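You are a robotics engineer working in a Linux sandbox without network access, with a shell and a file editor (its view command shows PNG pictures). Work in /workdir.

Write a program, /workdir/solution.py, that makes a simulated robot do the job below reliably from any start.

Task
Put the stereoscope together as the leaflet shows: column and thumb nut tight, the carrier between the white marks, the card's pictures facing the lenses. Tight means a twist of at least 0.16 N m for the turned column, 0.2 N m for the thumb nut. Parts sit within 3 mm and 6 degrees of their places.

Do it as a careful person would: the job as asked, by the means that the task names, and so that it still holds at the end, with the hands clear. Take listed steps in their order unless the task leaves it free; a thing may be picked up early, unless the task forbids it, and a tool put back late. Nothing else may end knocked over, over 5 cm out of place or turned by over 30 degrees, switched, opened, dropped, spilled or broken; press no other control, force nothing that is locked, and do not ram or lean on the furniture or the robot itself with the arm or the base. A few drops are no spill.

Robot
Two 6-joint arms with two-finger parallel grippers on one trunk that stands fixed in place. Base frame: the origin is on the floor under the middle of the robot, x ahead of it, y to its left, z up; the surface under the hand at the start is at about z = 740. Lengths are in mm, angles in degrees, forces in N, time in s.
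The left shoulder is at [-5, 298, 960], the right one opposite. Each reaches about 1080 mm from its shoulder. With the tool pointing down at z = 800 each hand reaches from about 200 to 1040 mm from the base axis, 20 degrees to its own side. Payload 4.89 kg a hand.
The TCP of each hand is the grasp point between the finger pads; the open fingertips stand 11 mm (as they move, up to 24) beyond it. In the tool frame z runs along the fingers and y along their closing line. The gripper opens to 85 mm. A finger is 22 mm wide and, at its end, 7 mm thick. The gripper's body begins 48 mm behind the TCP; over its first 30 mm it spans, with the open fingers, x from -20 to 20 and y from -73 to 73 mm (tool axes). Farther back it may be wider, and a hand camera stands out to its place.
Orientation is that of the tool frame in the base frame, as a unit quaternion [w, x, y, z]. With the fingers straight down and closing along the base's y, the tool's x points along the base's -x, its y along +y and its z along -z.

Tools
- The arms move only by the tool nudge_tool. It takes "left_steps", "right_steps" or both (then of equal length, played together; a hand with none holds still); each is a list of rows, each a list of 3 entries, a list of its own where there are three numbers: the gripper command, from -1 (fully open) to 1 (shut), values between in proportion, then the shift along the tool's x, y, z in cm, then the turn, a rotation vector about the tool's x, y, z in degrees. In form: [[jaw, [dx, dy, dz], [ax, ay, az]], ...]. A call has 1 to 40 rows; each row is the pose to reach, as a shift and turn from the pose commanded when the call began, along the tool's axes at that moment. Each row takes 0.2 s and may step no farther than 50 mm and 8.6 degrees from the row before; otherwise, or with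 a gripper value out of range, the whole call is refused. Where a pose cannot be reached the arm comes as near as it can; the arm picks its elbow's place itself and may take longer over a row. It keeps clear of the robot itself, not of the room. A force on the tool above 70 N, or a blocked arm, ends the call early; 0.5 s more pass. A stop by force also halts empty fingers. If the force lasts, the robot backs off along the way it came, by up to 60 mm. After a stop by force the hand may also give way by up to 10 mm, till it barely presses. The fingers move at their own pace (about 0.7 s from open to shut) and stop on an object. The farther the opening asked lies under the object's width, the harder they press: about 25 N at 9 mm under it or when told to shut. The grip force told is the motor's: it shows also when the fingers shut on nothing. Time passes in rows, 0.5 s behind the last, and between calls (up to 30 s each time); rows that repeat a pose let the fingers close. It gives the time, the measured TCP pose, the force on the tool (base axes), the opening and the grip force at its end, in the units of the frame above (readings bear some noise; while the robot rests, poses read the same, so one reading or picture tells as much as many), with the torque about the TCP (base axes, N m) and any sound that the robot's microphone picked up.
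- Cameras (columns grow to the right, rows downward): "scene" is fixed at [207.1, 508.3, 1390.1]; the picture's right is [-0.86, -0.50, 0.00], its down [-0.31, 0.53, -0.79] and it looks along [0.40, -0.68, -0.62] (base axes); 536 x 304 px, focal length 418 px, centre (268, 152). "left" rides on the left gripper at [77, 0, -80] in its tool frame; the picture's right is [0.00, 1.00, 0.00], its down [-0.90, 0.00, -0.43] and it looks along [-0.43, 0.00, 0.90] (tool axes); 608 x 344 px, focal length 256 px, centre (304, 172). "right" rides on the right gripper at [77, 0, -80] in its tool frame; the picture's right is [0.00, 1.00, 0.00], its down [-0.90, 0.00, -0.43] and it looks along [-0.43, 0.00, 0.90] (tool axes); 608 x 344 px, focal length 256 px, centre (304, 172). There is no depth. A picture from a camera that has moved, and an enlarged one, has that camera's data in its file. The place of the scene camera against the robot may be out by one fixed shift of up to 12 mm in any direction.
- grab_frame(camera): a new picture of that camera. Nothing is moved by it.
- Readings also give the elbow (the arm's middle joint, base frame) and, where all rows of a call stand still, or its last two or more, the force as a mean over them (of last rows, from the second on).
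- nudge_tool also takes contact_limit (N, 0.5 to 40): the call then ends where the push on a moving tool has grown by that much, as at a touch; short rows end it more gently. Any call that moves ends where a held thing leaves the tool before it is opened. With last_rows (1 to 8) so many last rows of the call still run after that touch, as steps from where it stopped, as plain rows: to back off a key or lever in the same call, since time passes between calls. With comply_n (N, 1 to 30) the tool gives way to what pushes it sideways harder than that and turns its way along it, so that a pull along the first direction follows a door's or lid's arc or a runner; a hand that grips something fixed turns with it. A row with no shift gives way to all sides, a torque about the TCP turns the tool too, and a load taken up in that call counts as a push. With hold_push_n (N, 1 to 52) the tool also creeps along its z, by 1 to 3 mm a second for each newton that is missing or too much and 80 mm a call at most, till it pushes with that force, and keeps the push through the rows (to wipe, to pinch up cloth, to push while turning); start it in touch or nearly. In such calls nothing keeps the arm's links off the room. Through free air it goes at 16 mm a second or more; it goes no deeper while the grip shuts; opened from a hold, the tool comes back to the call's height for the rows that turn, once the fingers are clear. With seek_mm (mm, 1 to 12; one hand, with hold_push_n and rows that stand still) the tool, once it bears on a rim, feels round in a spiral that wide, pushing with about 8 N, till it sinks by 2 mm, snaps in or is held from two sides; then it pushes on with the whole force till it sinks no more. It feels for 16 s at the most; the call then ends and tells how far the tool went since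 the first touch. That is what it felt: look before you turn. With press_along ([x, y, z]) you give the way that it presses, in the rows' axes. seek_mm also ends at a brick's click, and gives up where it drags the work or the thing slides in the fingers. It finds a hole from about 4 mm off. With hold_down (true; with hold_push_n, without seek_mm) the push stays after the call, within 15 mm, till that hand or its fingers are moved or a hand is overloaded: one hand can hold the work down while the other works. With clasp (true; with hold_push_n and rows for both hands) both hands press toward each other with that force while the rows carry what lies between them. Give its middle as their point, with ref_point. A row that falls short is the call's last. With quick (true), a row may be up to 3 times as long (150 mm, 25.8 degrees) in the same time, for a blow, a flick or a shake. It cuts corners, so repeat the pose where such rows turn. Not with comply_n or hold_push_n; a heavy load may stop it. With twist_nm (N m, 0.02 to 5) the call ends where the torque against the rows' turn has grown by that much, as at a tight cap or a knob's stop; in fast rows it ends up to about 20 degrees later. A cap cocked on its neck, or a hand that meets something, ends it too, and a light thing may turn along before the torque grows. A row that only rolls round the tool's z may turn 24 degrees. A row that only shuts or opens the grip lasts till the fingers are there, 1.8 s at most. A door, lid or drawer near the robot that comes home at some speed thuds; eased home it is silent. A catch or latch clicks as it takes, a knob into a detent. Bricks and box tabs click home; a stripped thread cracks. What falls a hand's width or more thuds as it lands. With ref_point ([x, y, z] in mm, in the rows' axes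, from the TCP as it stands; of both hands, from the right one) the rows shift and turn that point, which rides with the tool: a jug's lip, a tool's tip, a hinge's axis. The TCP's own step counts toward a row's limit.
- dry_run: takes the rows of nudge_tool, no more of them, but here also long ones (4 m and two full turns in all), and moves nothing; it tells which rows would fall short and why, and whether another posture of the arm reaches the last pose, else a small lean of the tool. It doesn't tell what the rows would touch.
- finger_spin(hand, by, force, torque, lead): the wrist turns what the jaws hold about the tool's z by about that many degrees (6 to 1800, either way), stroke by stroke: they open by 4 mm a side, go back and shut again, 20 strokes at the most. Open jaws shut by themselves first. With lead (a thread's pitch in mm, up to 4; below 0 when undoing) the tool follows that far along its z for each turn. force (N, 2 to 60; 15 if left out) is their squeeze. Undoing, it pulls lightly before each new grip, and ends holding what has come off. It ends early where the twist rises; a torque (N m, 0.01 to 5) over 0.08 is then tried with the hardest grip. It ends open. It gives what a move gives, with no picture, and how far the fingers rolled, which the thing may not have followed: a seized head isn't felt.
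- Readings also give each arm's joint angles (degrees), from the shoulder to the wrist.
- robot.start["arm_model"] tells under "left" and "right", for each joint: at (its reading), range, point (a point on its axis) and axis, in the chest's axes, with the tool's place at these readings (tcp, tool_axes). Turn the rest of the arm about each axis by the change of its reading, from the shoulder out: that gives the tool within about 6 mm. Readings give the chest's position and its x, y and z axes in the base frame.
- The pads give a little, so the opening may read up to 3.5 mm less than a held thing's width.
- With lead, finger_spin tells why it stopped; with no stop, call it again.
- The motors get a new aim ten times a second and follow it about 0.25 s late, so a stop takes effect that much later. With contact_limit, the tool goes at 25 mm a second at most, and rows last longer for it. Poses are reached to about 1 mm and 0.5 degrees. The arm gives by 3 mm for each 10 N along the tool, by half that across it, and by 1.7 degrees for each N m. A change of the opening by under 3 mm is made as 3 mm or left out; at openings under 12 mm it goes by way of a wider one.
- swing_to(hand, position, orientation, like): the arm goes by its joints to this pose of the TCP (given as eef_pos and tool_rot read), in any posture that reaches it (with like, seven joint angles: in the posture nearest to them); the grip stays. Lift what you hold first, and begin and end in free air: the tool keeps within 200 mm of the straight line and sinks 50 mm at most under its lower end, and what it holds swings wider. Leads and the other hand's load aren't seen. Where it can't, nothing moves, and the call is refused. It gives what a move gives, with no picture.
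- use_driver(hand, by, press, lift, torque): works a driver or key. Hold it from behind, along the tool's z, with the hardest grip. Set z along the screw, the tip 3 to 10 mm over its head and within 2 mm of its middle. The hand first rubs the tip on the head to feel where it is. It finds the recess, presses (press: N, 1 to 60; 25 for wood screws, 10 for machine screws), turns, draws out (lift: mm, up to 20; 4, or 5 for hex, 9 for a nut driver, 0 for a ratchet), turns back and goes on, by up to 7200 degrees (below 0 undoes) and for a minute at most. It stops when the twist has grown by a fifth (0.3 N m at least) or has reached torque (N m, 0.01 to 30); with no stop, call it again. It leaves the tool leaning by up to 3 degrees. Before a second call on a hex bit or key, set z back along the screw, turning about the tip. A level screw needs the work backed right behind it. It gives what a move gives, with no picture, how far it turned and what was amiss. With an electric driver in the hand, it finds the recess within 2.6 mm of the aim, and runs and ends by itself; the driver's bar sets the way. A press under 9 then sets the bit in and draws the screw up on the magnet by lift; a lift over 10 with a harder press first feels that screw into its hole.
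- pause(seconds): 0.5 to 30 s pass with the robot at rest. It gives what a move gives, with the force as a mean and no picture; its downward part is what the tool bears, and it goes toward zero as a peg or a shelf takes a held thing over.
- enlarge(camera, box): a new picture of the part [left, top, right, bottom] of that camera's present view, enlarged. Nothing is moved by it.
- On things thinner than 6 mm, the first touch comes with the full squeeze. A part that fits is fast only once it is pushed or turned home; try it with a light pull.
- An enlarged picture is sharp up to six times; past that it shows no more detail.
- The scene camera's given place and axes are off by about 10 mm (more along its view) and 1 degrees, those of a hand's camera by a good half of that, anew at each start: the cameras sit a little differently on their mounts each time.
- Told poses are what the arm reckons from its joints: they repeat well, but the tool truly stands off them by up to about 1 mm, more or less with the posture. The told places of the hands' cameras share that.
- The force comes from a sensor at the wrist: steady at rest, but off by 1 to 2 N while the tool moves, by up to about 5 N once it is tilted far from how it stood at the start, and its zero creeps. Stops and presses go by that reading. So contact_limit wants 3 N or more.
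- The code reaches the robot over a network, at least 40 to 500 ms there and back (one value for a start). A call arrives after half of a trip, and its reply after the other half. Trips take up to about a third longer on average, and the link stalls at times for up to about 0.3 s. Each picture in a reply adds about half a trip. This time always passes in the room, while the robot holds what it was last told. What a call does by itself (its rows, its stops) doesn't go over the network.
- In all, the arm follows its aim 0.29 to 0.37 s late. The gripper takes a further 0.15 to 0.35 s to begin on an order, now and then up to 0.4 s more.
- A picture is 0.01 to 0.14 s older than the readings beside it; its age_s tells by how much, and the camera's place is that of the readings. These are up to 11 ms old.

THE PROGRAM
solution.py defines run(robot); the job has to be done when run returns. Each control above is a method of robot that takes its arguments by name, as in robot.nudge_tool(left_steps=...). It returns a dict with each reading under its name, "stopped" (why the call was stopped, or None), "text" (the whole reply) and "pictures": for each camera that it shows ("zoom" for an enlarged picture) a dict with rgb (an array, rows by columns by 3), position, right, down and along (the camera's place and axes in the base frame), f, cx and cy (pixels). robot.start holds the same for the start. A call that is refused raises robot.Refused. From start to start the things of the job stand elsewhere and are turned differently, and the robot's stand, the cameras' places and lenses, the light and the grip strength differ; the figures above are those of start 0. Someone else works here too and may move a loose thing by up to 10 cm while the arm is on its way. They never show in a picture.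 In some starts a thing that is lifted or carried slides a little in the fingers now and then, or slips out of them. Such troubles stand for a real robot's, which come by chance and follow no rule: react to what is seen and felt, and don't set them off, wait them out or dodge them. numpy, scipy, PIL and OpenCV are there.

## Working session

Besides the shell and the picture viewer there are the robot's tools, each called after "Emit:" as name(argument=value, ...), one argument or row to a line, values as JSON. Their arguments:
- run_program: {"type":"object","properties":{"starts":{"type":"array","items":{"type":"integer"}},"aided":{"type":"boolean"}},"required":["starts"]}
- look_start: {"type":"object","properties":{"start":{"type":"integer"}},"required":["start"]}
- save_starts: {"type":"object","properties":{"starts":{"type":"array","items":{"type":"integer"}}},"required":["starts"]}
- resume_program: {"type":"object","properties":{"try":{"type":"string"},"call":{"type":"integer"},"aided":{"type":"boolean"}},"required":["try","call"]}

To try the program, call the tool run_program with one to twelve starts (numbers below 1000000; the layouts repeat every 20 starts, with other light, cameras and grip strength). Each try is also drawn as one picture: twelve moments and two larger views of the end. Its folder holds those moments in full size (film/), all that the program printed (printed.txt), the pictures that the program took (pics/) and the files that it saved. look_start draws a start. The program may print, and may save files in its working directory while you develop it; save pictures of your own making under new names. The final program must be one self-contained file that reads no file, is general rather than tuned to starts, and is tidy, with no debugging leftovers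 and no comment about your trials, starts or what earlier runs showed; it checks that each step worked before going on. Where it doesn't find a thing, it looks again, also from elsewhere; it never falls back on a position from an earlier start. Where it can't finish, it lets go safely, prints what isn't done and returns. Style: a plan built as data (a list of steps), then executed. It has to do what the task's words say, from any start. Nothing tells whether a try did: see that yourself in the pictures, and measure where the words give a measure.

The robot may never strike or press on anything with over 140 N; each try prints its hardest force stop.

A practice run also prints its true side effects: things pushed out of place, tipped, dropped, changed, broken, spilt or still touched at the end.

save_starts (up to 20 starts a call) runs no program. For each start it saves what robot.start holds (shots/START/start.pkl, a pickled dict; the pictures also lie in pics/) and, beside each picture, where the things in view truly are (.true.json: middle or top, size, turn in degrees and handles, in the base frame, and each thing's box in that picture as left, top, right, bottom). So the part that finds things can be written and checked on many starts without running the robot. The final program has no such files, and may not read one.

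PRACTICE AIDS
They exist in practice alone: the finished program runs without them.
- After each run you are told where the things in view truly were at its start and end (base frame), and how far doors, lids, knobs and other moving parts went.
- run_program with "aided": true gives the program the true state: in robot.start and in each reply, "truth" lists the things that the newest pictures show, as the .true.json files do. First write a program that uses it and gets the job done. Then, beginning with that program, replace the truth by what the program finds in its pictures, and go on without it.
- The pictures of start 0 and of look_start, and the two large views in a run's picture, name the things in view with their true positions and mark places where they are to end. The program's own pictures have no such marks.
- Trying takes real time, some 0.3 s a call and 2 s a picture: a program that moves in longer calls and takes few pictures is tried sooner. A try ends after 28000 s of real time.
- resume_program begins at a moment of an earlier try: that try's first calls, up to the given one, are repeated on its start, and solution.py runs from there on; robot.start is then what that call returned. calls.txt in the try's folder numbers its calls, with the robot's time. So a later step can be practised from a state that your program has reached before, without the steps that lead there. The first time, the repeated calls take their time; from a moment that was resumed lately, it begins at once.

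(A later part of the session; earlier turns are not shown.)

```bash
cd /workdir; cat dev/src/30_search.py dev/src/40_room.py
```

```text
# ----------------------------------------------------------------------------------------------------------------
# Searching the table for a shape
# ----------------------------------------------------------------------------------------------------------------

STANDING = (5, 5, 0.6, 0.15, 0.15, 5)
LEANING = (5, 5, 0.8, 2, 2, 5)
MOUNTED = (5, 5, 1.0, 0.5, 0.5, 5)
FREE = (5, 5, 5, 4, 4, 5)


@functools.cache
def rests(kind):
    """The poses in which a part can rest on the floor of its frame, over the origin; the upright one is first."""
    shape = SHAPES[kind]
    planes, poses = ConvexHull(shape.corners).equations, []
    for down in [-UP] + [np.array(way, float) for way in FALLS.get(kind, ())]:
        heights = -(planes[:, :3] @ shape.middle + planes[:, 3])
        normal = planes[np.argmax(planes[:, :3] @ down / heights), :3] if down[2] >= 0 else down
        pose = frame(axes=Rotation.align_vectors([-UP], [normal])[0].as_matrix())
        poses.append(shift(*-apply(pose, shape.middle)[:2], -apply(pose, shape.corners)[:, 2].min()) @ pose)
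    return poses


@functools.cache
def floors(kind):
    """Where the floor lies in a part's frame, for each way in which it can rest."""
    return np.array([likeness @ inv(rest) for rest in rests(kind) for likeness in likenesses(kind)])


def floor_under(kind, pose):
    """The most level of the floors on which a part could rest at a pose."""
    return pose @ floors(kind)[np.argmax(floors(kind)[:, :3, 2] @ pose[2, :3])]


def is_askew(kind, pose):
    return angle(floor_under(kind, pose)[:3, 2], UP) > 6


@functools.cache
def levels(kind):
    """The heights at which a part usually stands: on the table, in the holder and at its place."""
    return np.array([TABLE] + [TABLE + slot[2] for slot in SLOTS.get(kind, ())]
                    + [seat_height(name) for name in STEPS if name.split()[0] == kind])


def straightened(kind, pose):
    """A part's pose, made a resting one on a usual level as far as it differs only a little from that."""
    if is_askew(kind, pose):
        return pose
    floor = floor_under(kind, pose)
    height = max(floor[2, 3], TABLE)
    level = levels(kind)[np.argmin(abs(levels(kind) - height))]
    return levelled(floor, level if abs(level - height) < 3.2 else height) @ inv(floor) @ pose


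def standing(body):
    """How far the pose of a loose thing may differ from the expected one."""
    if is_askew(body.kind, body.pose):
        return FREE
    return LEANING if body.kind in SLOTS or body.pose[2, 2] < 0.99 else STANDING


@functools.cache
def stencil(kind, rest):
    """Points on the level edges that a resting part shows from above, and the headings of the edges there."""
    pose, rows = rests(kind)[rest], []
    for eye in circle(190, 400, sides=8):
        at, along, _, contour = SHAPES[kind].outline(apply(inv(pose), eye))
        at, along = apply(pose, at), along @ pose[:3, :3].T
        weight = np.where(contour, 1, 0.3) * (1 - along[:, 2] ** 2) ** 2 * (at[:, 2] < Scan.LAYER * (Scan.LAYERS - 1))
        rows.append(np.c_[at, np.arctan2(along[:, 1], along[:, 0]) / DEGREE, weight])
    rows = np.vstack(rows)
    rows = rows[np.lexsort((rows[:, 1], rows[:, 0], rows[:, 2].round()))]
    shares = np.cumsum(rows[:, 4]) / rows[:, 4].sum()
    return rows[np.searchsorted(shares, (np.arange(130) + 0.5) / 130), :4]


class Scan:
    """The level edges in the space over a stretch of the table, gathered from several views."""
    CELL, LAYER, LAYERS, HEADINGS, RIM = 3.0, 4.0, 31, 8, 80

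    def __init__(self, views, low=(270, -740), high=(1130, 330), floor=TABLE):
        self.low, self.floor = np.array(low, float), floor
        self.size = tuple(np.ceil((high - self.low) / self.CELL).astype(int).tolist())
        self.edges = np.zeros((self.LAYERS, self.size[1], self.size[0]), np.complex64)
        seen, self.maps = np.full(self.edges.shape, 0.15, np.float32), {}
        for view in views:
            image = np.dstack([cv2.GaussianBlur(view.tones, (0, 0), 0.9), view.worth()])
            lens = np.array([[view.f, 0, view.centre[0]], [0, view.f, view.centre[1]], [0, 0, 1]])
            for layer in range(self.LAYERS):
                plane = inv(view.pose) @ shift(*self.low, floor + layer * self.LAYER)
                warp = lens @ (plane[:3, [0, 1, 3]] * (self.CELL, self.CELL, 1))
                flat = cv2.warpPerspective(image, warp, self.size, flags=cv2.INTER_LINEAR | cv2.WARP_INVERSE_MAP)
                dx, dy = (cv2.Sobel(flat, -1, *way, scale=0.25) for way in ((1, 0), (0, 1)))
                xx, yy, xy = (cv2.transform(a * b, np.float32([[1, 2, 2, 0]])) for a, b in ((dx, dx), (dy, dy), (dx, dy)))
                worth = cv2.erode(flat[..., 3].copy(), None)
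                gain = worth / (xx + yy + (0.12 * (flat[..., 0] + 25)) ** 2)
                self.edges[layer].real += (yy - xx) * gain
                self.edges[layer].imag -= 2 * xy * gain
                seen[layer] += worth
        self.edges /= seen

    def along(self, layer, way):
        """How clearly an edge runs along one of the headings in each cell of a layer, with a rim of empty cells."""
        if (layer, way) not in self.maps:
            response = (self.edges[layer] * np.exp(-2j * np.pi * way / self.HEADINGS)).real
            self.maps[layer, way] = np.pad(np.rint(100 * response).astype(np.int8), self.RIM)
        return self.maps[layer, way]

    def wall(self):
        """The y of the wall on the right, from the long edge at its foot; None if there is no such edge."""
        xs, ys = (self.low[i] + self.CELL * np.arange(self.size[i]) for i in (0, 1))
        clearness = self.edges[0].real[:, (xs > 380) & (xs < 900)].mean(1) * (ys < -480)
        return ys[clearness.argmax()] if clearness.max() > 0.2 else None

    def places(self, kind, rest=0):
        """A resting part where it matches the edges, as (score, body), the best first."""
        points = stencil(kind, rest)
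        span = 60 if kind == 'leaflet' else 360 / (TURNS.get(kind, 1) if abs(rests(kind)[rest][2, 2]) > 0.9 else 1)
        count = 1 if span < 45 else int(np.ceil(span * DEGREE * min(140, SHAPES[kind].radius) / 5))
        best, yaws = np.full(self.size[::-1], -1, np.int16), np.zeros(self.size[::-1])
        for yaw in (np.arange(count) / count - 0.5) * span:
            cells = np.rint(apply(turn(z=yaw), points[:, :3]) / (self.CELL, self.CELL, self.LAYER)).astype(int)
            ways = np.rint((points[:, 3] + yaw) * self.HEADINGS / 180).astype(int) % self.HEADINGS
            score = np.zeros_like(best)
            for (x, y, layer), way in zip((cells + (self.RIM, self.RIM, 0)).tolist(), ways.tolist()):
                score += self.along(layer, way)[y:y + self.size[1], x:x + self.size[0]]
            yaws[score > best] = yaw
            np.maximum(best, score, out=best)
        rows, columns = np.nonzero((best == ndimage.maximum_filter(best, 9)) & (best > 0))
        for i in np.argsort(-best[rows, columns])[:300]:
            cell = rows[i], columns[i]
            place = shift(*(self.low + self.CELL * np.array(cell[::-1])), self.floor) @ turn(z=yaws[cell])
            yield best[cell] / (100 * len(points)), Body(SHAPES[kind], place @ rests(kind)[rest], kind)


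def reversed_pose(body):
    """The body's pose if it were the other way round in the same place."""
    over = turn(x=180) if body.kind in ('nut', 'lens') else turn(z=180)
    return body.pose @ shift(*body.shape.middle) @ over @ shift(*-body.shape.middle)


def overlap(a, b):
    """Whether two bodies take up the same space, rather than just touch."""
    if norm(a.middle - b.middle) > a.shape.radius + b.shape.radius:
        return False
    return norm(a.middle - b.middle) < 8 or any(
        np.mean(x.shape.distance(apply(inv(x.pose) @ y.pose, y.shape.sparse)) < -0.5) > 0.08 for x, y in ((a, b), (b, a)))


@dataclass
class Find:
    """A body as fitted to views, and how well its edges and its colours agree with them."""
    body: Body
    edges: float = 0.0
    colours: float = 0.0

    @property
    def rating(self):
        return self.edges + self.colours

    @property
    def likely(self):
        return (self.edges > 0.42 and self.colours > 0.3) or (self.edges > 0.68 and self.colours > 0.1)

    @property
    def sure(self):
        return self.edges > 0.54 and self.colours > 0.42


def examine(body, views, spread, reach=5.0, bias=0.1):
    """Fits a copy of the body to the views; if its two ends differ, it is turned round where that wins by the bias."""
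    views, finds = [view.without(body) for view in views], []
    mistakable = body.kind in ('rail', 'hood', 'nut') or (body.kind == 'lens' and body.pose[2, 2] < 0.5)
    for pose in [body.pose] + ([reversed_pose(body)] if mistakable else []):
        trial = replace(body, pose=pose)
        finds.append(Find(trial, locate(trial, views, spread, reach), colour_share(trial, views)))
    find = finds[-1] if finds[-1].rating > finds[0].rating + bias else finds[0]
    if body.kind == 'card' and facing(find.body, views) < -3 * bias:
        find.body.pose = reversed_pose(find.body)
    return find


def search(kind, views, scan, allowed, expected=()):
    """Looks for a thing at the expected poses, then all over the scan in each way that it can rest; None if in vain."""

    def scanned(rest):
        places = list(itertools.islice((place for place in scan.places(kind, rest) if allowed(place[1])), 20))
        places = [place for place in places if place[0] > places[0][0] - 0.15]
        return [body for _, body in sorted(places, key=lambda p: -p[0] - 0.4 * colour_share(p[1], views))[:3]]

    best, first = Find(None), [Body(SHAPES[kind], pose, kind) for pose in expected]
    for bodies in itertools.chain([first], map(scanned, range(kind == 'card', len(rests(kind))))):
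        for body in bodies:
            find = examine(body, views, standing(body), 15 if kind == 'leaflet' else 5, 0.1 * (bodies is first))
            best = max(best, find, key=lambda f: (f.sure, f.likely, f.rating))
            if best.sure:
                return best.body
    return best.body if best.likely else None


# ----------------------------------------------------------------------------------------------------------------
# Planning: free ways, grips and viewpoints
# ----------------------------------------------------------------------------------------------------------------

NEIGHBOURS = Shape([box((-700, 300), (30, 700), (0, 40), 'air'), box((-700, 300), (160, 700), (0, 130), 'air'),
                    box((0, 300), (100, 700), (0, 270), 'air')], spacing=200)

PARKED = dict(left=shift(380, 380, 1130) @ DOWN, right=shift(380, -340, 1130) @ DOWN)


def space(a, b):
    """The least distance between two sets of balls."""
    return (cdist(a[:, :3], b[:, :3]) - a[:, 3:] - b[:, 3]).min()


@dataclass
class Grasp:
    """How an arm takes a part (the part then lying at start), and the pose in which it is to leave it."""
    arm: Arm
    hold: Hold
    lean: float
    tool: np.ndarray
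    start: np.ndarray
    end: np.ndarray
    cost: float


class Room:
    """What stands on the table, and where the arms may go."""
    HOVER, TRANSIT, SNUG = 70.0, 105.0, 1.4

    def __init__(self, arms):
        self.arms, self.bodies, self.fences = arms, {}, []
        self.wall, self.back = -1000.0, 1200.0
        self.tried = collections.Counter()

    def fence_in(self):
        """Keeps the arms out of the place to the left of the parts, and from behind the leaflet."""
        leaflet = self.bodies['leaflet'].balls()
        left = max(body.balls()[:, 1].max() for body in self.bodies.values())
        self.fences = [Body(NEIGHBOURS, shift(leaflet[:, 0].min(), left, TABLE))]
        self.back = leaflet[:, 0].max() + 10

    def other(self, arm):
        return self.arms[1 - self.arms.index(arm)]

    def others(self, *left_out):
        busy = list(left_out) + [arm.load.body for arm in self.arms if arm.load]
        return [body for body in self.bodies.values() if body not in busy] + self.fences

    def clearance(self, balls, bodies):
        low, high = (balls[:, :3] - balls[:, 3:]).min(0), (balls[:, :3] + balls[:, 3:]).max(0)
        near = [b for b in bodies if norm(np.clip(b.middle, low, high) - b.middle) < b.shape.radius + 40]
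        return min([low[2] - TABLE, low[1] - self.wall - 10, self.back - high[0]] + [b.clearance(balls) for b in near])

    def room_at(self, arm, pose, opening, bodies, cargo=()):
        """How much room there is round an arm, its hand and its cargo (balls in the tool frame) at a pose."""
        links = arm.links(pose)
        if links is None:
            return -100.0
        hand = placed(pose, np.vstack([hand_balls(round(opening)), *cargo]))
        return min(self.clearance(links, bodies) - 3, self.clearance(hand, bodies))

    def route(self, arm, goal):
        """Poses that lead the arm and what it holds to the goal, or None."""
        bodies, cargo = self.others(), arm.cargo
        still = self.other(arm).bulk(self.other(arm).pose)

        def room(pose):
            return min(self.room_at(arm, pose, arm.opening, bodies, [cargo]), space(arm.bulk(pose), still))

        def above(pose, height):
            pose = raised(pose, max(0.0, height - pose[2, 3]))
            inward = unit((arm.base - pose[:3, 3]) * (1, 1, 0))
            return next((p for p in (shift(*inward * d) @ pose for d in range(0, 200, 20)) if arm.links(p) is not None),
                        pose)

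        def wanted(pose):
            return min([13.5] + [least for at, least in ends if apart(at, pose) < 80])

        start = above(arm.pose, 0)
        ends = [(pose, max(room(pose), -20) - 1.5) for pose in (start, goal)]
        hanging = np.vstack([hand_balls(round(arm.opening)), cargo])
        low = max(TABLE + self.TRANSIT + pose[2, 3] - placed(pose, hanging)[:, 2].min() for pose in (start, goal))
        low = low if apart(start, goal) > 120 else 0.0
        top = max(start[2, 3], goal[2, 3], low)
        centre = arm.rolled(np.array([560, arm.base[1] * 0.45, 1120]), -UP, (arm.roll(start) + arm.roll(goal)) / 2)
        detours = [[above(start, h), above(goal, h)] for h in (low, top, top + 40, top + 90, top + 150, top + 220)]
        detours += [[above(start, h), centre, above(goal, h)] for h in (top + 40, 1060, 1130)]
        backed = [pose @ shift(z=-100) for pose in (start, goal)]
        detours += [[backed[0], above(backed[0], h), above(backed[1], h), backed[1]] for h in (top + 90, top + 220)]
        detours += [[shift(*way) @ start, above(shift(*way) @ start, h), above(goal, h)]
                    for distance in (50, 100) for way in circle(distance, 0, sides=8) for h in (top + 10, top + 90)]
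        for detour in detours:
            corners = [start] + detour + [goal]
            legs = [(a, b) for a, b in zip(corners, corners[1:]) if max(gap(a, b)) > 0.5] or [(start, goal)]
            if all(room(pose) >= wanted(pose) for a, b in legs for pose in arm.swing(a, b, 16, 6)):
                legs = [(arm.pose, start)] + legs if apart(arm.pose, start) > 1 else legs
                return [pose for a, b in legs for pose in arm.swing(a, b, *((36, 7) if arm.load else (44, 14))) + [b]]
        return None

    def handling_cost(self, arm, hold, tool, part, pose, rise, bodies):
        """The cost of gripping or releasing a part at a pose and moving it up from there, or None if that won't go."""
        at = straightened(part.kind, pose) @ tool
        lean, slant, least = angle(at[:3, 2], -UP), abs(at[2, 1]), 40.0
        if lean > 62 or slant > 0.35 or any(arm.links(raised(at, h)) is None for h in (0, rise)):
            return None
        parked = self.other(arm).bulk(PARKED[self.other(arm).side])
        if space(arm.bulk(raised(at @ shift(z=-self.HOVER), 170)), parked) < 15:
            return None
        for there, opening, near in ((at, hold.approach, bodies + [replace(part, pose=pose)]), (at, hold.width, bodies),
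                                     (at @ shift(z=-self.HOVER), hold.approach, bodies),
                                     (at @ shift(z=-self.HOVER / 2), hold.approach, bodies),
                                     (raised(at, rise / 2), hold.width, bodies), (raised(at, rise), hold.width, bodies)):
            least = min(least, self.room_at(arm, there, opening, near))
            if least < self.SNUG:
                return None
        return lean / 60 + max(0.0, lean - 45) / 25 + 3 * slant + (arm.roll(at) / 200) ** 2 + max(0.0, 5 - least) / 20

    def grasp(self, part, ends, rise, bodies, fitting=True, start=None):
        """The best way to bring a part from where it lies to one of the poses in ends, or None.

        Fitting is left to the right arm, and to the holds that are made for it. Ways that were tried count as worse.
        """
        start, turns, best = part.pose if start is None else start, likenesses(part.kind), None
        holds = [hold for hold in HOLDS[part.kind] if hold.fitting or not fitting]
        options = [(hold.cost + hold.fitting * abs(lean) / 60 + (arm.side == 'left') + 0.3 * self.tried[arm, hold, lean],
                    arm, hold, lean, flip) for arm in self.arms[:1 if fitting else 2] for hold in holds
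                   for lean in hold.leans for flip in (SIDES if len(turns) == 1 else [1])]
        for cost, arm, hold, lean, flip in sorted(options, key=lambda option: option[0]):
            if best and cost > best.cost - 0.3:
                break
            tool, chosen = hold.tool(lean, flip), []
            for poses in ([start], ends):
                rated = [(self.handling_cost(arm, hold, tool, part, p @ t, rise, bodies), p @ t)
                         for p in poses for t in turns]
                rated = [r for r in rated if r[0] is not None]
                if not rated:
                    break
                chosen.append(min(rated, key=lambda r: r[0]))
            else:
                total = cost + chosen[0][0] + chosen[1][0]
                if not best or total < best.cost:
                    best = Grasp(arm, hold, lean, tool, chosen[0][1], chosen[1][1], total)
        return best

    def rolls(self, arm, position, opening, bodies):
        """The widest range over which the last joint can turn a hand that points down there."""
        free = [(self.room_at(arm, arm.rolled(position, -UP, roll), opening, bodies) > self.SNUG, roll)
                for roll in range(-160, 161, 10)]
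        runs = [[roll for _, roll in run] for is_free, run in itertools.groupby(free, lambda f: f[0]) if is_free]
        widest = max(runs, key=len, default=[])
        if len(widest) < 8:
            raise Trouble('there is no room to turn the hand')
        return widest[0], widest[-1]

    def open_ground(self, part):
        """A place on the table for the part, with much room round it."""
        taken = np.vstack([body.balls() for body in self.others(part)])[:, :2]
        grid = np.array(list(itertools.product(range(440, 741, 20), np.arange(self.wall + 240, 60, 20))))
        room = cdist(grid, taken).min(1) - part.shape.radius
        return shift(*grid[np.argmax(np.minimum(room, 70) - 0.08 * norm(grid - (570, -150), axis=1))], TABLE)

    def drag(self, part):
        """How to slide a cramped part into the open: an arm, its pose with the shut fingertips on the part, and a shift."""
        bodies, balls = self.others(part), part.balls()
        taken = np.vstack([apply(body.pose, body.shape.skin[::5]) for body in bodies if body not in self.fences])[:, :2]
        room = min(3.0, *(body.clearance(balls) for body in bodies)) - 2

        def openness(way):
            points = balls[:, :2] + way[:2]
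            return (min(70, cdist(points, taken).min(), (points[:, 1].min() - self.wall) / 2, points[:, 0].min() - 360)
                    - 0.1 * norm(way) - 0.08 * norm(points.mean(0) - (570, -150)))

        ways = sorted(np.vstack([circle(distance, 0, sides=16) for distance in (60, 100, 150)]), key=openness)[:-25:-1]
        ways = [way for way in ways if all(body.clearance(balls + np.r_[way * share, 0]) > room
                                           for share in np.linspace(0.1, 1, 10) for body in bodies)]
        top = apply(part.pose, part.shape.skin[part.shape.skin_normals @ part.pose[2, :3] > 0.85])
        top = top[np.argsort(norm(top[:, :2] - part.middle[:2], axis=1))]
        for way, spot, lean, arm in itertools.product(ways[:5], top[:len(top) // 2:1 + len(top) // 8], (0, 30, 45, 58),
                                                      self.arms):
            for bearing, roll in itertools.product(range(0, 360, 30), (0, 180, 90, -90) if lean else [0]):
                axes = turn(z=bearing) @ turn(y=lean) @ DOWN @ turn(z=roll)
                hand = placed(axes, hand_balls(0))
                hand[:, 2] -= hand[:, 3]
                pose = shift(*spot - hand[hand[:, 2] < hand[:, 2].min() + 0.3, :3].mean(0)) @ axes
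                poses = [pose, raised(pose, 12), raised(pose, 12) @ shift(z=-self.HOVER)]
                poses += [shift(*way * share) @ pose for share in (0.33, 0.67, 1)]
                if all(self.room_at(arm, there, 0, bodies) > 1.4 for there in poses):
                    return arm, pose, way
        raise Trouble(f'there is no way to get at the {part.kind}')

    def slots(self, kind, others):
        """The poses in the holder that are meant for such a part and are free."""
        if kind not in SLOTS or 'holder' not in self.bodies:
            return []
        poses = [self.bodies['holder'].pose @ t @ shift(*slot) for t in likenesses('holder') for slot in SLOTS[kind]]
        return [pose for pose in poses if all(apart(pose, body.pose) > 60 for body in others if body.kind in SLOTS)]

    def stands(self, part):
        """Upright poses in which a part can be put aside."""
        if part.kind == 'card':
            return self.slots('card', self.others(part))
        ground = self.open_ground(part)
        return [ground @ turn(z=yaw) for yaw in range(0, 360 // TURNS.get(part.kind, 1), 30)]

    def showing_places(self, arm, near):
        """Tool poses near a given one at which the held part hangs over, and shows against, the bare table."""
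        bodies, cargo = self.others(), arm.cargo

        def cost(pose):
            points, total = apply(pose, cargo[:, :3]), gap(pose, near)[0] / 450
            for eye, weight in (((pose @ CAMERA)[:3, 3], 1.0), (raised(pose, 1000)[:3, 3], 0.4)):
                behind = eye + (points - eye) * (eye[2] - TABLE - 1) / np.maximum(eye[2] - points[:, 2:], 10)
                total += weight * hidden(behind, eye, bodies).mean()
            return total

        ways = [way for height in (15, 60) for r in (0, 50, 100) for way in circle(r, height, sides=8 if r else 1)]
        poses = sorted((shift(*way) @ near for way in ways), key=cost)
        return (pose for pose in poses if self.room_at(arm, pose, arm.opening, bodies, [cargo]) > 18)

    def viewpoints(self, arm, points, earlier=()):
        """Tool poses from which the arm's camera sees the points well and from a new side, the best first.

        A thin upright thing is best seen on its face.
        """
        middle = (points.min(0) + points.max(0)) / 2
        distance = max(210.0, 1.5 * norm(points - middle, axis=1).max())
        bodies, rated = self.others(), []
        face = np.linalg.eigh(np.cov(points[:, :2].T))[1][:, 0]
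        face *= np.ptp(points[:, :2] @ face) < 10
        screens = [body for body in self.bodies.values() if body.clearance(np.c_[points[::5], 0 * points[::5, 0]]) > 1.2]

        def slant(tool):
            sideways = unit(middle - (tool @ CAMERA)[:3, 3]) * (1, 1, 0)
            return sideways / max(0.43, norm(sideways))

        for bearing, lean, extra in itertools.product(range(0, 360, 30), (0, -20, 16), (0, 80)):
            axes = turn(z=bearing) @ DOWN @ turn(y=lean)
            along = (axes @ CAMERA)[:3, 2]
            eye = middle - along * (distance + extra)
            pose = shift(*(eye - (axes @ CAMERA)[:3, 3])) @ axes
            if arm.links(pose) is not None:
                novelty = min([0.7 * abs(np.cross(slant(pose), slant(tool))[2]) + 0.15 * norm(slant(pose) - slant(tool)) ** 2
                               for tool in earlier] + [1.1])
                effort = abs(arm.roll(pose) - arm.roll(arm.pose)) / 400 + abs(lean) / 100 + extra / 200
                rated.append((effort - novelty - 1.5 * abs(along[:2] @ face) + 2 * hidden(points, eye, screens).mean(), pose))
        for _, pose in sorted(rated, key=lambda r: r[0]):
            if self.room_at(arm, pose, arm.opening, bodies, [arm.cargo]) > 15:
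                yield pose
```

```bash
cd /workdir; cat dev/src/50_bench.py
```

```text
# ----------------------------------------------------------------------------------------------------------------
# Looking, moving, taking and setting down
# ----------------------------------------------------------------------------------------------------------------

GRIPPED = (1.5, 0.4, 1.5, 0.8, 1.5, 0.8)
UNMOVED = (0.15, 0.4, 0.15, 0.8, 0.15, 0.8)
SLID = (0.15, 0.4, 8, 0.8, 4, 0.8)


def sights(body, near=None, radius=45.0):
    """Points just off a body's upper skin: all over it, or round a place."""
    shape = body.shape
    points, normals = apply(body.pose, shape.skin + shape.skin_normals), shape.skin_normals @ body.pose[2, :3]
    keep = (normals > -0.5) & (near is None or norm(points[:, :2] - near[:2], axis=1) < radius)
    return points[keep][::1 + keep.sum() // 120]


def confirm(body, views, spread, reach=6.0):
    """Fits a body to close views, of which the newest must show it too; it is an error if it is not there."""
    before = body.pose
    if locate(body, views, spread, reach) < 0.4 or edge_share(body, views[-1:]) < 0.27:
        body.pose = before
        raise Trouble(f'the {body.kind} is not where it was')


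class Bench:
    """The two arms at the table."""

    def __init__(self, robot):
        self.link = Link(robot)
        self.right, self.left = Arm(self.link, 'right'), Arm(self.link, 'left')
        self.room = Room([self.right, self.left])
        self.bodies = self.room.bodies

    def go(self, arm, goals, **options):
        """Takes the tool to the first of the goals to which there is a free way."""
        for goal in goals:
            if max(gap(arm.pose, goal)) < 1.5:
                return
            route = self.room.route(arm, goal)
            if route:
                arm.move(route + [goal], quick=arm.load is None, **options)
                if gap(arm.pose, goal)[0] > 6:
                    raise Trouble(f'the {arm.side} arm fell short')
                return
        raise Trouble(f'there is no free way for the {arm.side} arm')

    def park(self, arm):
        if gap(arm.pose, PARKED[arm.side])[0] > 20:
            self.go(arm, [PARKED[arm.side]])

    def travel(self, arm, goals):
        """Moves one arm, with the other one parked."""
        self.park(self.room.other(arm))
        self.go(arm, goals)

    def picture(self, arm, points=None, margin=8.0):
        """A view of the points, or a whole one, from where the hand is."""
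        if points is not None:
            points = np.vstack([points + (a * margin, b * margin, 0) for a in SIDES for b in SIDES])
        if arm.load:
            arm.load.body.pose = arm.pose @ arm.load.grip
        return arm.picture([replace(b) if arm.load and b is arm.load.body else b for b in self.bodies.values()], points)

    def look_round(self, arm, points, count, earlier=(), margin=12.0):
        """Views of the points from that many sides, other than those of the earlier tool poses."""
        views = []
        for _ in range(count):
            poses = self.room.viewpoints(arm, points, list(earlier) + [view.tool for view in views])
            self.travel(arm, itertools.islice(poses, 8))
            views.append(self.picture(arm, points, margin))
        return views

    def calibrate(self, arm):
        """Finds how a camera sits, from the finger pads at two openings, before another background if need be."""
        for bearing in (0, 40, -40):
            self.travel(arm, [shift(450, PARKED[arm.side][1, 3] / 2, 1100) @ turn(z=bearing) @ DOWN])
            pads, fits = [], []
            for opening in (70, 30):
                arm.set_fingers(opening)
                body = Body(pad_shape(arm.opening), np.eye(4))
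                view = arm.picture([], apply(arm.pose, [c + (0, s * 12, s * 8) for c in body.shape.corners for s in SIDES]))
                pads.append(Guess(body, [view.without(view.screens[-1]).from_tool()], (0.02, 0.05, 0.05, 0.02, 0.02, 0.02)))
            for start in itertools.product((0, -6, 6, -12, 12), (0, -6, 6), (0, -11, 11)):
                arm.mount.pose = shift(*start)
                fits.append((min(fit(pads, (7, 4, 2.5, 1.5, 0.8), arm.mount)), arm.mount.pose))
            arm.mount.pose = max(fits, key=lambda f: f[0])[1]
            if min(fit(pads, (3, 2, 1, 0.7), arm.mount)) > 0.55:
                arm.pads = pads
                return
        raise Trouble(f'the {arm.side} camera does not show the finger pads clearly')

    @staticmethod
    def fit_in_hand(arm, view, start, spread, reach=0.0):
        """The share of the held part's outline that a view shows near a pose in the hand, and the pose it has there."""
        part = replace(arm.load.body, pose=start)
        guess = Guess(part, [view.from_tool((0.1, 3))], spread, arm.pinch)
        if reach:
            guess.search(reach, 5, (2, 4))
        return fit([guess], (2.0, 1.2, 0.8))[0], part.pose

    def check_grip(self, arm, near):
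        """Looks at the held part near a pose of it, and follows it if it has slid."""
        load = arm.load
        self.travel(arm, itertools.islice(self.room.showing_places(arm, near @ inv(load.grip)), 4))
        view = self.picture(arm, sights(replace(load.body, pose=arm.pose @ load.grip)))
        if not arm.holds():
            raise Trouble(f'the {load.body.kind} has slipped out of the fingers')
        del view.screens[:-1]
        self.follow_slide(arm, view)

    def follow_slide(self, arm, view):
        """Finds how far the held part has slid down or swung. The card is seen edge on, where this does not show."""
        load = arm.load
        share, seen = self.fit_in_hand(arm, view, load.seen, SLID)
        for drop, swing in itertools.product((0, 18), (0, 8, -8, 16, -16, 24, -24)):
            start = arm.pinch @ shift(z=drop) @ turn(y=swing) @ inv(arm.pinch) @ load.seen
            other = self.fit_in_hand(arm, view, start, SLID, 10)
            share, seen = other if other[0] > share + 0.04 else (share, seen)
            if share > 0.9 * load.share:
                break
        if share < 0.55 * load.share:
            raise Trouble(f'the {load.body.kind} does not show in the fingers as it should')
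        moved = load.body.kind != 'card' and max(gap(seen, load.seen)) > 1.3
        if moved and share > self.fit_in_hand(arm, view, load.seen, UNMOVED)[0] + 0.12:
            load.grip, load.seen = seen @ inv(load.seen) @ load.grip, seen

    def take(self, part, grasp, views, spread):
        """Closes the fingers on a part; it is looked at again over it and when the fingers stand round it."""
        arm, hold, part.pose = grasp.arm, grasp.hold, grasp.start
        self.room.tried[arm, hold, grasp.lean] += 1
        self.travel(arm, [straightened(part.kind, part.pose) @ grasp.tool @ shift(z=-Room.HOVER)])
        arm.set_fingers(hold.approach)
        views = views + [self.picture(arm, sights(part))]
        confirm(part, views, spread, 4)
        goal = straightened(part.kind, part.pose) @ grasp.tool
        near = goal @ shift(z=-hold.reach - 10)
        if arm.play(between(arm.pose, near, 8) + between(near, goal, 2.5) + [goal], contact_limit=5)['stopped']:
            if gap(arm.pose, goal)[0] > 3:
                raise Trouble(f'the fingers met something on their way round the {part.kind}')
            goal = raised(goal, max(0.0, arm.pose[2, 3] - goal[2, 3]) + 1.2)
        arm.settle(goal)
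        views.append(self.picture(arm, sights(part)))
        confirm(part, views, spread, 2)
        part.pose, free = straightened(part.kind, part.pose), arm.weigh()
        arm.set_fingers(0)
        if not max(0.9, hold.width - 5) < arm.opening < hold.width + 4:
            raise Trouble(f'the fingers did not close on the {part.kind}')
        view = self.picture(arm, sights(part))
        miss = to_vector(inv(part.pose @ grasp.tool) @ view.tool) * (1, 0, 1, 0, 1, 0)
        arm.load = Load(part, hold, part.pose, free, inv(grasp.tool @ from_vector(miss)))
        arm.load.share, seen = self.fit_in_hand(arm, view.without(part), arm.load.grip, GRIPPED)
        arm.load.seen = seen if max(gap(seen, arm.load.grip)) < 3 else arm.load.grip

    @staticmethod
    def lift(arm, height):
        arm.move(between(arm.pose, raised(arm.pose, height), 8) + [raised(arm.pose, height)])

    def lift_off(self, arm, height):
        """Lifts the part that was just gripped; if anything hangs on it, both go back down."""
        start, kind = arm.pose, arm.load.body.kind
        self.lift(arm, height)
        if arm.weigh() - arm.load.free > (2.3 if kind in SLOTS else 4.0):
            arm.play(between(arm.pose, start, 2), contact_limit=6)
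            self.release(arm, arm.load.hold.approach)
            raise Trouble(f'something hangs on the {kind}')

    @staticmethod
    def lower(arm, seat, depth):
        """Lowers the held part by depth onto its seat, until it touches; returns how far above the seat it is."""
        height = arm.height_over(seat)
        top = min(depth + 5, max(depth, height) + 3)
        start = raised(seat, top) @ inv(arm.load.grip)
        if height < top:
            Bench.lift(arm, top - height)
        arm.move(between(arm.pose, start, 4, 2) + [start], contact_limit=8)
        arm.settle(start, arm.load.grip)
        middle = np.linspace(depth - 5, 4, int(max(0, np.ceil((depth - 9) / 2.3))))
        heights = np.minimum.accumulate(np.r_[np.arange(top - 1, depth - 4.5, -1), middle, np.arange(3, -6, -1)])
        arm.play([raised(start, height - top) for height in heights], contact_limit=3.5)
        return arm.height_over(seat)

    def insert(self, arm, seat, depth, slack, sideways=0.0):
        """Tries the held part on its seat, then a little to either side, then by feel; tells whether it went in."""
        across, closing = (unit(arm.pose[:3, axis] * (1, 1, 0)) for axis in (0, 1))
        for offset in (0, 0.9, -0.9, 1.8, -1.8, 0):
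            height = self.lower(arm, shift(*offset * across + sideways * closing) @ seat, depth)
            if height < max(slack, depth - 7):
                break
        return height < min(slack, 3) or (height < slack and depth < 13) or self.feel(arm, seat) < slack

    @staticmethod
    def feel(arm, seat):
        """Feels round for the way in; returns how far above the seat the held part is then."""
        arm.play([arm.pose] * 2, hold_push_n=6, seek_mm=3, press_along=(-UP @ arm.pose[:3, :3]).tolist())
        return arm.height_over(seat)

    @staticmethod
    def release(arm, opening):
        """Opens the fingers and draws them back."""
        if arm.load:
            arm.load.body.pose, arm.load = arm.pose @ arm.load.grip, None
        arm.set_fingers(opening)
        away = arm.pose @ shift(z=-Room.HOVER)
        arm.move(between(arm.pose, away, 15) + [away])

    def set_down(self, arm, pose):
        """Stands the held part at a pose on the table or in a slot of the holder."""
        self.check_grip(arm, raised(pose, 30))
        self.travel(arm, [raised(pose, 30) @ inv(arm.load.grip)])
        if arm.load.body.kind in SLOTS and pose[2, 3] > TABLE + 3 and pose[2, 2] > 0.9:
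            self.insert(arm, pose, 10, 5)
        else:
            self.lower(arm, pose, 5)
        self.release(arm, arm.load.hold.approach)

    def slide(self, arm, touch, goal):
        """Presses the fingertips on what lies under them at the pose touch, and slides it along to the goal."""
        arm.set_fingers(0)
        self.travel(arm, [raised(touch, 12) @ shift(z=-Room.HOVER)])
        arm.move(between(arm.pose, raised(touch, 12), 10), contact_limit=5)
        if not arm.play(between(arm.pose, raised(touch, -6), 1.5), contact_limit=3)['stopped']:
            raise Trouble('the fingertips met nothing to slide')
        arm.move(between(arm.pose, goal @ inv(touch) @ arm.pose, 6, 3), hold_push_n=4,
                 press_along=(-UP @ arm.pose[:3, :3]).tolist())
        self.lift(arm, 15)

    def let_go(self, arm):
        """Frees a hand after a mishap. What it still holds goes back onto the table, by touch alone if need be."""
        if arm.load and arm.holds():
            place = origin = arm.load.origin
            if origin[2, 3] > TABLE + 70:
                place = min(self.room.stands(arm.load.body), key=lambda pose: gap(pose, origin)[1], default=origin)
            with contextlib.suppress(Trouble):
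                self.lift(arm, max(5.0, min(70.0, TABLE + 230 - (arm.pose @ arm.load.grip)[2, 3])))
                return self.set_down(arm, place)
        if arm.load and arm.holds():
            with contextlib.suppress(Trouble):
                self.travel(arm, [raised(place, 60) @ inv(arm.load.grip)])
            floor = raised(arm.pose, TABLE - 3 - placed(arm.pose, arm.cargo)[:, 2].min())
            arm.play(between(arm.pose, floor, 4), contact_limit=4)
            return self.release(arm, arm.load.hold.approach)
        arm.load = None
        if self.room.clearance(placed(arm.pose, hand_balls(round(arm.opening))), self.room.others()) < 20:
            self.release(arm, arm.opening + 12 if arm.aim < 1 < arm.opening else arm.aim)

    def screw(self, arm, seat, twist, rolls):
        """Turns the held part clockwise, stroke by stroke, until it takes the twist and a margin.

        The margin is cut each time that the fingers slip round the part first.
        """
        part, hold, height = arm.load.body, arm.load.hold, arm.height_over(seat)
        part.pose, arm.load = levelled(arm.pose @ arm.load.grip, seat[2, 3]), None
        low = (part.pose @ hold.tool(0, 1))[:3, 3]
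        centre, zero = apply(inv(arm.pose), np.r_[low[:2], arm.pose[2, 3]]), arm.twist
        margins, most = [0.07, 0.06, 0.04, 0.02], 0.0

        def stroke(by, pace, **options):
            count = int(np.ceil(by / pace))
            rows = [(0, 0, 0, 0, 0, by * i / count) for i in range(1, count + 1)]
            return arm.send(rows, ref_point=centre.tolist(), **options)['stopped']

        for _ in range(5 + int((max(height, 0) + 3) / PITCH * 360 / (rolls[1] - rolls[0] - 25))):
            start = arm.roll(arm.pose)
            snug = most > 0.12 or stroke(max(5.0, rolls[1] - 25 - start), 23.5 if height > 2.2 else 12,
                                         hold_push_n=6, twist_nm=0.14) or arm.twist - zero > 0.1
            for _ in range(min(20, int((rolls[1] - arm.roll(arm.pose)) / 3))) if snug else ():
                stroke(3, 3)
                most = max(most, arm.twist - zero)
                if most >= twist + margins[0]:
                    return
            margins = margins[1:] if most > 0.12 else margins
            if not margins:
                break
            height = max(0.0, height - (arm.roll(arm.pose) - start) / 360 * PITCH)
            arm.aim, by = hold.width + 9, rolls[0] - arm.roll(arm.pose)
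            count, rise = int(np.ceil(abs(by) / 23.5)), (inv(arm.commanded) @ arm.pose)[2, 3]
            arm.send([np.zeros(6)] + [(0, 0, rise, 0, 0, by * i / count) for i in range(count + 1)])
            zero, centre = arm.twist, np.zeros(3)
            arm.move([arm.rolled(low + UP * height, -UP, arm.roll(arm.pose))] * 2, opening=0)
            if arm.opening < hold.width - 5:
                raise Trouble(f'the {part.kind} has come off its thread')
        raise Trouble(f'the {part.kind} does not get tight')
```

```bash
cd /workdir; cat dev/src/60_job.py; cat dev/t8.py
```

```text
# ----------------------------------------------------------------------------------------------------------------
# The job
# ----------------------------------------------------------------------------------------------------------------

# Rounds of places (x, y, bearing) from which the table is looked over; the later ones are for what is still missing.
LOOKOUTS = [[(450, -150, 0), (450, -350, 0), (700, -320, 0), (790, -280, -20), (720, -250, -90), (720, -20, 60),
             (620, 150, -80), (450, 60, 0)],
            [(420, -60, -100), (400, -280, 100), (560, -380, -50), (600, -200, 120), (800, -120, 0), (700, 100, 20)]]
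LARGEST_FIRST = ['foot', 'holder', 'leaflet', 'rail', 'hood', 'nut', 'column', 'carrier', 'board', 'fin', 'card',
                 'lens 1', 'lens 2']
ATTEMPTS = 10


class Job(Bench):
    """Carries out the plan, and keeps track of the steps that are done."""

    def __init__(self, robot):
        super().__init__(robot)
        self.done, self.bearing, self.surveyed, self.handled = [], 0.0, False, None

    @property
    def pending(self):
        return next((step for step in PLAN if step not in self.done), None)

    def seat(self, step):
        return seat_of(step, self.bodies, self.bearing)

    def survey(self):
        """Finds everything that is not yet fitted, and the foot with what is."""
        if not self.right.pads:
            wall = Scan([self.right.first_view]).wall()
            self.room.wall = wall + 10 if wall else min(-500.0, self.right.pose[1, 3] - 90)
            self.calibrate(self.right)
        fitted = [name for name in STEPS if STEPS[name] in self.done or self.is_up(STEPS[name])]
        missing, views = [name for name in LARGEST_FIRST if name not in fitted], []
        for lookouts in LOOKOUTS:
            self.right.set_fingers(0)
            for x, y, bearing in lookouts:
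                self.travel(self.right, [shift(x - back, y + back, 1100) @ turn(z=bearing) @ DOWN for back in (0, 60, 120)])
                views.append(self.picture(self.right))
            scan = Scan(views)
            self.room.wall = scan.wall() or self.room.wall
            for name in list(missing):
                if self.find(name, views, scan, fitted, missing):
                    missing.remove(name)
            if not self.room.fences:
                guesses = [Guess(body, views, standing(body)) for body in self.bodies.values() if body.kind != 'leaflet']
                fit(self.right.pads + guesses, (3, 2, 1.2), self.right.mount)
            if not missing:
                break
        if 'leaflet' in self.bodies and not self.room.fences:
            self.room.fence_in()
        if not set(missing) <= self.bodies.keys():
            raise Trouble('not found: ' + ', '.join(missing))
        if self.pending and self.pending.part in missing and self.pending.part == self.handled:
            self.bodies[self.pending.part].pose = self.seat(self.pending)
        self.surveyed = True

    def find(self, name, views, scan, fitted, missing):
        """Searches the views for one thing, and notes where it is; tells whether it was found."""
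        kind, earlier = name.split()[0], self.bodies.get(name)
        known = [body for other, body in self.bodies.items() if other not in missing]
        solid = [body for body in known if not (kind == 'foot' or (kind in SLOTS and body.kind == 'holder'))]

        def allowed(body):
            points = body.balls()
            return (points[:, 1].min() > self.room.wall - 10 and points[:, 0].max() < 1200
                    and (kind != 'leaflet' or points[:, 0].min() > 700)
                    and not any(overlap(body, other) for other in solid + self.room.fences))

        for view in views:
            view.screens[:-1] = known
        expected = ([earlier.pose] if earlier else []) + self.room.slots(kind, known)
        body = search(kind, views, scan, allowed, [p for p in expected if allowed(Body(SHAPES[kind], p))])
        if body is None:
            return False
        self.bodies[name], body.pose = body, straightened(kind, body.pose)
        if name == 'foot' and earlier and apart(body.pose, earlier.pose) > 3:
            self.move_along(fitted, shift(*(body.pose - earlier.pose)[:2, 3]))
        if name == 'foot' and 'rail' in fitted:
            self.follow_rail(views)
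        return True

    def move_along(self, names, change):
        for name in names:
            self.bodies[name].pose = change @ self.bodies[name].pose

    def follow_rail(self, views):
        """Finds which way the rail points on the column, and turns what stands on it along."""
        rail, axis = self.bodies['rail'], self.bodies['column'].pose
        scan = Scan(views, axis[:2, 3] - 200, axis[:2, 3] + 200, seat_height('rail'))
        near = itertools.islice((body for _, body in scan.places('rail') if apart(body.pose, axis) < 35), 3)
        bearings = [heading(body.pose[:3, 0]) + side for body in near for side in (0, 180)] + [heading(rail.pose[:3, 0])]
        trials = [replace(rail, pose=seat_of(STEPS['rail'], self.bodies, bearing)) for bearing in bearings]
        views = [view.without(rail) for view in views]
        share, best = max(((locate(trial, views, MOUNTED, 5), trial) for trial in trials), key=lambda r: r[0])
        if share < 0.4:
            raise Trouble('the rail does not show on the column')
        pose = levelled(best.pose, seat_height('rail'))
        self.move_along([step.part for step in PLAN[3:] if step in self.done], pose @ inv(rail.pose))
        rail.pose, self.bearing = pose, heading(pose[:3, 0])

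    def choose_bearing(self):
        """The way the rail is to point so that every part can be put on with the least trouble."""

        def cost(bearing):
            bodies, total = {name: replace(body) for name, body in self.bodies.items()}, 0.0
            for step in PLAN[1:]:
                part, seat = bodies[step.part], seat_of(step, bodies, bearing)
                others = [body for body in bodies.values() if body is not part] + self.room.fences
                fixed = [bodies[name] for name in ('leaflet', 'holder', 'card') if bodies[name] is not part]
                grasp = self.room.grasp(part, [seat], step.rise, others)
                detour = grasp or self.room.grasp(part, [seat], step.rise, others, start=seat)
                total += grasp.cost if grasp else detour.cost + 4 if detour else 50
                total += max(0.0, 38 - self.room.clearance(part.balls(seat), fixed)) / 4
                way_up = np.vstack([part.balls(raised(part.pose, height)) for height in (60, 100, 140)])
                total += 3 * (self.room.clearance(way_up, [b for b in others if b.pose[2, 3] > TABLE + 90]) < 20)
                if step.part == 'nut':
                    bodies['rail'].pose = bodies['rail'].pose @ turn(z=-8)
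                part.pose = seat
            return total

        costs = np.array([cost(bearing) for bearing in range(0, 360, 20)])
        return 20.0 * np.argmin(costs + 0.3 * np.minimum(np.roll(costs, 1) + np.roll(costs, -1), 60))

    def is_up(self, step):
        """Whether the step's part was last seen at its place, well seated or not."""
        if not {step.part, step.base} <= self.bodies.keys() or (step.base in STEPS and STEPS[step.base] not in self.done):
            return False
        pose = self.bodies[step.part].pose
        return apart(pose, self.bodies[step.base].pose @ shift(*step.seat)) < 25 and pose[2, 3] > seat_height(step.part) - 8

    def own_seat(self, step):
        """The seat of a part that is up; what can turn about the column's axis keeps its heading."""
        return seat_of(step, self.bodies, heading(self.bodies[step.part].pose[:3, 0]))

    def fits(self, step, slack=2.4):
        distance, twist = gap(self.own_seat(step), self.bodies[step.part].pose)
        return distance < slack and twist < 4.5

    def observe(self, step, views):
        """Finds how a part that is up sits, with more views if these leave doubt; tells whether it is there at all."""
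        part = self.bodies[step.part]
        for more in (0, 2):
            added = self.look_round(self.right, sights(part), more, [view.tool for view in views[-2:]])
            views = views + added
            seen = [view.without(part) for view in added or views]
            find = examine(replace(part, pose=self.own_seat(step)), seen, MOUNTED, 2)
            other = examine(part, seen, FREE, 8)
            find = other if other.edges > find.edges + 0.08 else find
            pose = straightened(part.kind, find.body.pose)
            seat = seat_of(step, self.bodies, heading(pose[:3, 0]))
            pose = min((pose @ t for t in likenesses(part.kind)), key=lambda likeness: gap(likeness, seat)[1])
            if find.likely and (more or max(gap(pose, seat)) < 2):
                part.pose = pose
                return True
        return False

    def measure(self, name, views, reach=6.0):
        """Fits a part that is in its place to close views."""
        body = self.bodies[name]
        confirm(body, views, STANDING if name == 'foot' else MOUNTED, reach)
        body.pose = levelled(body.pose, seat_height(name))

    def look_at_base(self, step):
        """Measures the part on which the step's part is to sit; returns the views."""
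        base, spot = self.bodies[step.base], self.seat(step)[:3, 3]
        first = step.base == 'foot'
        views = self.look_round(self.right, sights(base, spot, 50 if step.base == 'rail' else 110), 3 if first else 2)
        self.measure(step.base, views)
        if first:
            fit(self.right.pads + [Guess(base, views, STANDING)], (1.5, 1, 0.7), self.right.mount)
            self.measure(step.base, views, 2)
        return views

    def look_at_part(self, part, grasp, spread):
        """Measures a part before it is taken, from another side than the hand will come; returns the views."""
        if not grasp.arm.pads:
            self.calibrate(grasp.arm)
        views = self.look_round(grasp.arm, sights(part), 1, [grasp.start @ grasp.tool])
        find = examine(part, views, spread, 8)
        if not find.likely:
            views += self.look_round(grasp.arm, sights(part), 1, [views[0].tool], margin=25)
            find = examine(part, views, spread, 16)
        if not find.likely:
            raise Trouble(f'the {part.kind} is not where it was')
        part.pose = find.body.pose
        return views

    def fetch(self, part, plan, spread):
        """Takes a part in the way that plan() gives, planning anew if it has moved; returns the grasp, if there is one."""
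        for _ in range(3):
            grasp, before = plan(), part.pose
            if grasp is None:
                return None
            views = self.look_at_part(part, grasp, spread)
            if max(gap(before, part.pose)) < 3.5:
                self.take(part, replace(grasp, start=part.pose @ inv(before) @ grasp.start), views, spread)
                return grasp
        raise Trouble(f'the {part.kind} is somewhere else at each look')

    def stages(self, step):
        """Poses to which the step's part can be brought now, and from which it takes the fewest moves to its seat."""
        part, others = self.bodies[step.part], self.room.others(self.bodies[step.part])
        places = [p for p in self.room.stands(part) if self.room.grasp(part, [self.seat(step)], step.rise, others, start=p)]
        if not places:
            raise Trouble(f'no way was found to bring the {part.kind} to its place')
        ground = self.room.open_ground(part)
        lying = [ground @ turn(z=yaw) @ rest for rest in rests(part.kind)[1:] for yaw in range(0, 360, 45)]
        for _ in range(2):
            if self.room.grasp(part, places, 30, others, fitting=False):
                break
            places = [p for p in lying if self.room.grasp(part, places, 30, others, fitting=False, start=p)]
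        return places

    def restage(self, step):
        """Moves a part that lies badly, or out of the right arm's reach, toward where it can be taken for fitting."""
        part, places = self.bodies[step.part], self.stages(step)

        def plan():
            return self.room.grasp(part, places, 30, self.room.others(part), fitting=False)

        if plan() is None:
            self.free(part)
        elif grasp := self.fetch(part, plan, standing(part)):
            self.lift_off(grasp.arm, 30)
            self.set_down(grasp.arm, grasp.end)
            part.pose = grasp.end

    def free(self, part):
        """Slides a part that no hand can get round into the open."""
        arm, touch, way = self.room.drag(part)
        self.slide(arm, touch, shift(*way) @ touch)
        part.pose, self.surveyed = shift(*way) @ part.pose, False

    def put_in(self, step, end, views):
        """Carries the held part over its seat, looks at both, and lowers it until it is in."""
        arm, part, base = self.right, self.right.load.body, self.bodies[step.base]
        relative = inv(base.pose) @ end
        witness = 'foot' if step.base == 'column' else step.base
        for sideways in (0, 0.6, -0.6):
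            waiting = base.pose @ shift(step.berth, 0, step.rise) @ relative
            self.check_grip(arm, waiting)
            if step.twist and angle(arm.load.grip[:3, 2], -UP) > 2.5:
                raise Trouble(f'the {part.kind} has tilted in the fingers')
            self.go(arm, [waiting @ inv(arm.load.grip)], contact_limit=6)
            views = views + [self.picture(arm, sights(self.bodies[witness], end[:3, 3], 65))]
            self.measure(witness, views, 2)
            seat = levelled(base.pose @ relative, end[2, 3])
            if self.room.room_at(arm, seat @ inv(arm.load.grip), arm.opening, self.room.others()) < 0:
                raise Trouble(f'the {part.kind} has slid too far in the fingers')
            if self.insert(arm, seat, step.depth, step.slack, sideways):
                return
            self.lift(arm, step.rise - arm.height_over(seat))
        raise Trouble(f'the {part.kind} does not go in')

    def perform(self, step):
        """One step of the plan, or a move that prepares it; tells whether the step is done."""
        arm, part, up = self.right, self.bodies[step.part], self.is_up(step)
        if step.part == 'rail' and not up:
            self.bearing = self.choose_bearing()

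        def plan():
            return self.room.grasp(part, [self.seat(step)], step.rise, self.room.others(part))

        views = self.look_at_base(step) if up or plan() else []
        if up and not self.observe(step, views):
            del self.bodies[step.part]
            raise Trouble(f'the {part.kind} is not on the {step.base}')
        seated = up and (self.fits(step, step.slack) if step.twist else self.fits(step))
        if seated and not step.twist:
            return True
        grasp = views and self.fetch(part, plan, FREE if up else standing(part))
        if not grasp:
            self.restage(step)
            return False
        end, rolls = grasp.end, None
        if step.twist:
            position = (end @ grasp.tool)[:3, 3]
            rolls = self.room.rolls(arm, position, grasp.hold.width + 9, self.room.others())
            end = arm.rolled(position, -UP, rolls[0]) @ inv(grasp.tool)
        if not seated:
            self.handled = step.part
            self.lift_off(arm, step.rise)
            self.put_in(step, end, views)
        if step.twist:
            self.screw(arm, end, step.twist, rolls)
        self.release(arm, grasp.hold.approach)
        self.check(step)
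        return True

    def check(self, step):
        """Looks whether the part that was just let go sits as it should."""
        part = self.bodies[step.part]
        if not self.observe(step, [self.picture(self.right, sights(part))]):
            raise Trouble(f'the {part.kind} does not show on the {step.base}')
        if not self.fits(step):
            raise Trouble(f'the {part.kind} does not sit well')
        if step.part == 'nut':
            self.follow_rail(self.look_round(self.right, sights(self.bodies['rail']), 2, margin=50))

    def inspect(self):
        """Looks the whole stereoscope over, and takes back the steps whose parts do not sit as they should."""
        views = []
        for names, count in ((('hood', 'board', 'fin', 'nut'), 2), (('carrier', 'card'), 2), (('card',), 1)):
            views += self.look_round(self.right, np.vstack([sights(self.bodies[name]) for name in names]), count)
        self.measure('rail', views)
        self.done = PLAN[:3] + [step for step in PLAN[3:] if self.observe(step, views) and self.fits(step)]

    def work(self):
        """Goes through the plan, then inspects the result; after a mishap it finds everything anew and goes on."""
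        attempts = collections.Counter()
        while True:
            step = self.pending
            attempts[step] += 1
            if attempts[step] > ATTEMPTS:
                return
            try:
                if not self.surveyed:
                    self.free_hands()
                    self.survey()
                if step is None:
                    self.inspect()
                    if len(self.done) == len(PLAN):
                        return
                elif self.perform(step):
                    self.done.append(step)
                    self.room.tried.clear()
            except Trouble as trouble:
                print(f'{step.part if step else "inspection"}: {trouble}')
                self.surveyed = False

    def free_hands(self):
        for arm in self.room.arms:
            with contextlib.suppress(Trouble):
                self.let_go(arm)

    def finish(self):
        """Clears the hands away and tells how far the job got."""
        self.free_hands()
        for arm in self.room.arms:
            with contextlib.suppress(Trouble):
                self.park(arm)
        left = [step.part for step in PLAN if step not in self.done]
        print('Not done: ' + ', '.join(left) if left else 'The stereoscope is put together.')


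def run(robot):
    job = Job(robot)
    try:
        job.work()
    finally:
        job.finish()
# replay in-hand checks
src=open('/workdir/dev/t7.py').read().split("if __name__")[0]; exec(src)
exec(''.join(open(f).read() for f in sorted(glob.glob('/workdir/dev/src/[45]*.py'))))
import sys
class A:
    pinch=Arm.pinch
for run in sys.argv[1:]:
    L=open(f'/workdir/runs/{run}/log.txt').read().split('\n'); T=pickle.load(open(f'/workdir/runs/{run}/tcps.pkl','rb')); last=0; take=None
    for l in L:
        m=re.match(r'\s+call(\d+)',l)
        if m: last=int(m[1])
        m=re.match(r'\s+take: (\w+) (\(.*?\)) reach (\S+) lean (\S+)',l)
        if m: take=(eval(m[2]),float(m[3]),float(m[4]),last+1)
        m=re.match(r'\s+grip#\d+ (\w+)',l)
        if m and take:
            kind=m[1]; hold=[h for h in HOLDS[kind] if h.point==take[0] and h.reach==take[1]][0]
            v0,v1=runview(run,take[3]),runview(run,last+1); a=A(); a.opening=T[last+1][2]; a.pose=v0.tool
            a.load=Load(Body(SHAPES[kind],np.eye(4),kind),hold,None,0,None)
            c=[(Bench.fit_in_hand(a,v0,g,GRIPPED),g) for g in [inv(hold.tool(s*take[2],f)) for s in SIDES for f in SIDES] if (v0.tool@g)[2,2]>.95 or not hold.fitting]
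            (sh,seen),g=max(c,key=lambda r:r[0][0]); seen=seen if max(gap(seen,g))<3 else g; a.pose=v1.tool; out=[]
            for d,sw in((0,0),(2,0),(4,0),(10,0),(22,0),(1,4),(2,12)):
                M=inv(a.pinch@shift(z=d)@turn(y=sw)@inv(a.pinch)); a.load.share,a.load.seen,a.load.grip=sh,M@seen,M@g
                try: Bench.follow_slide(Bench,a,v1); e=to_vector(inv(g)@a.load.grip); out.append(f'{norm(e[:2]):.1f}/{e[2]:.1f}/{norm(e[3:]):.0f}')
                except Trouble: out.append('T')
            print(run[4:],f'{kind:8}{sh:.2f}',*[f'{o:14}' for o in out]); take=None
```

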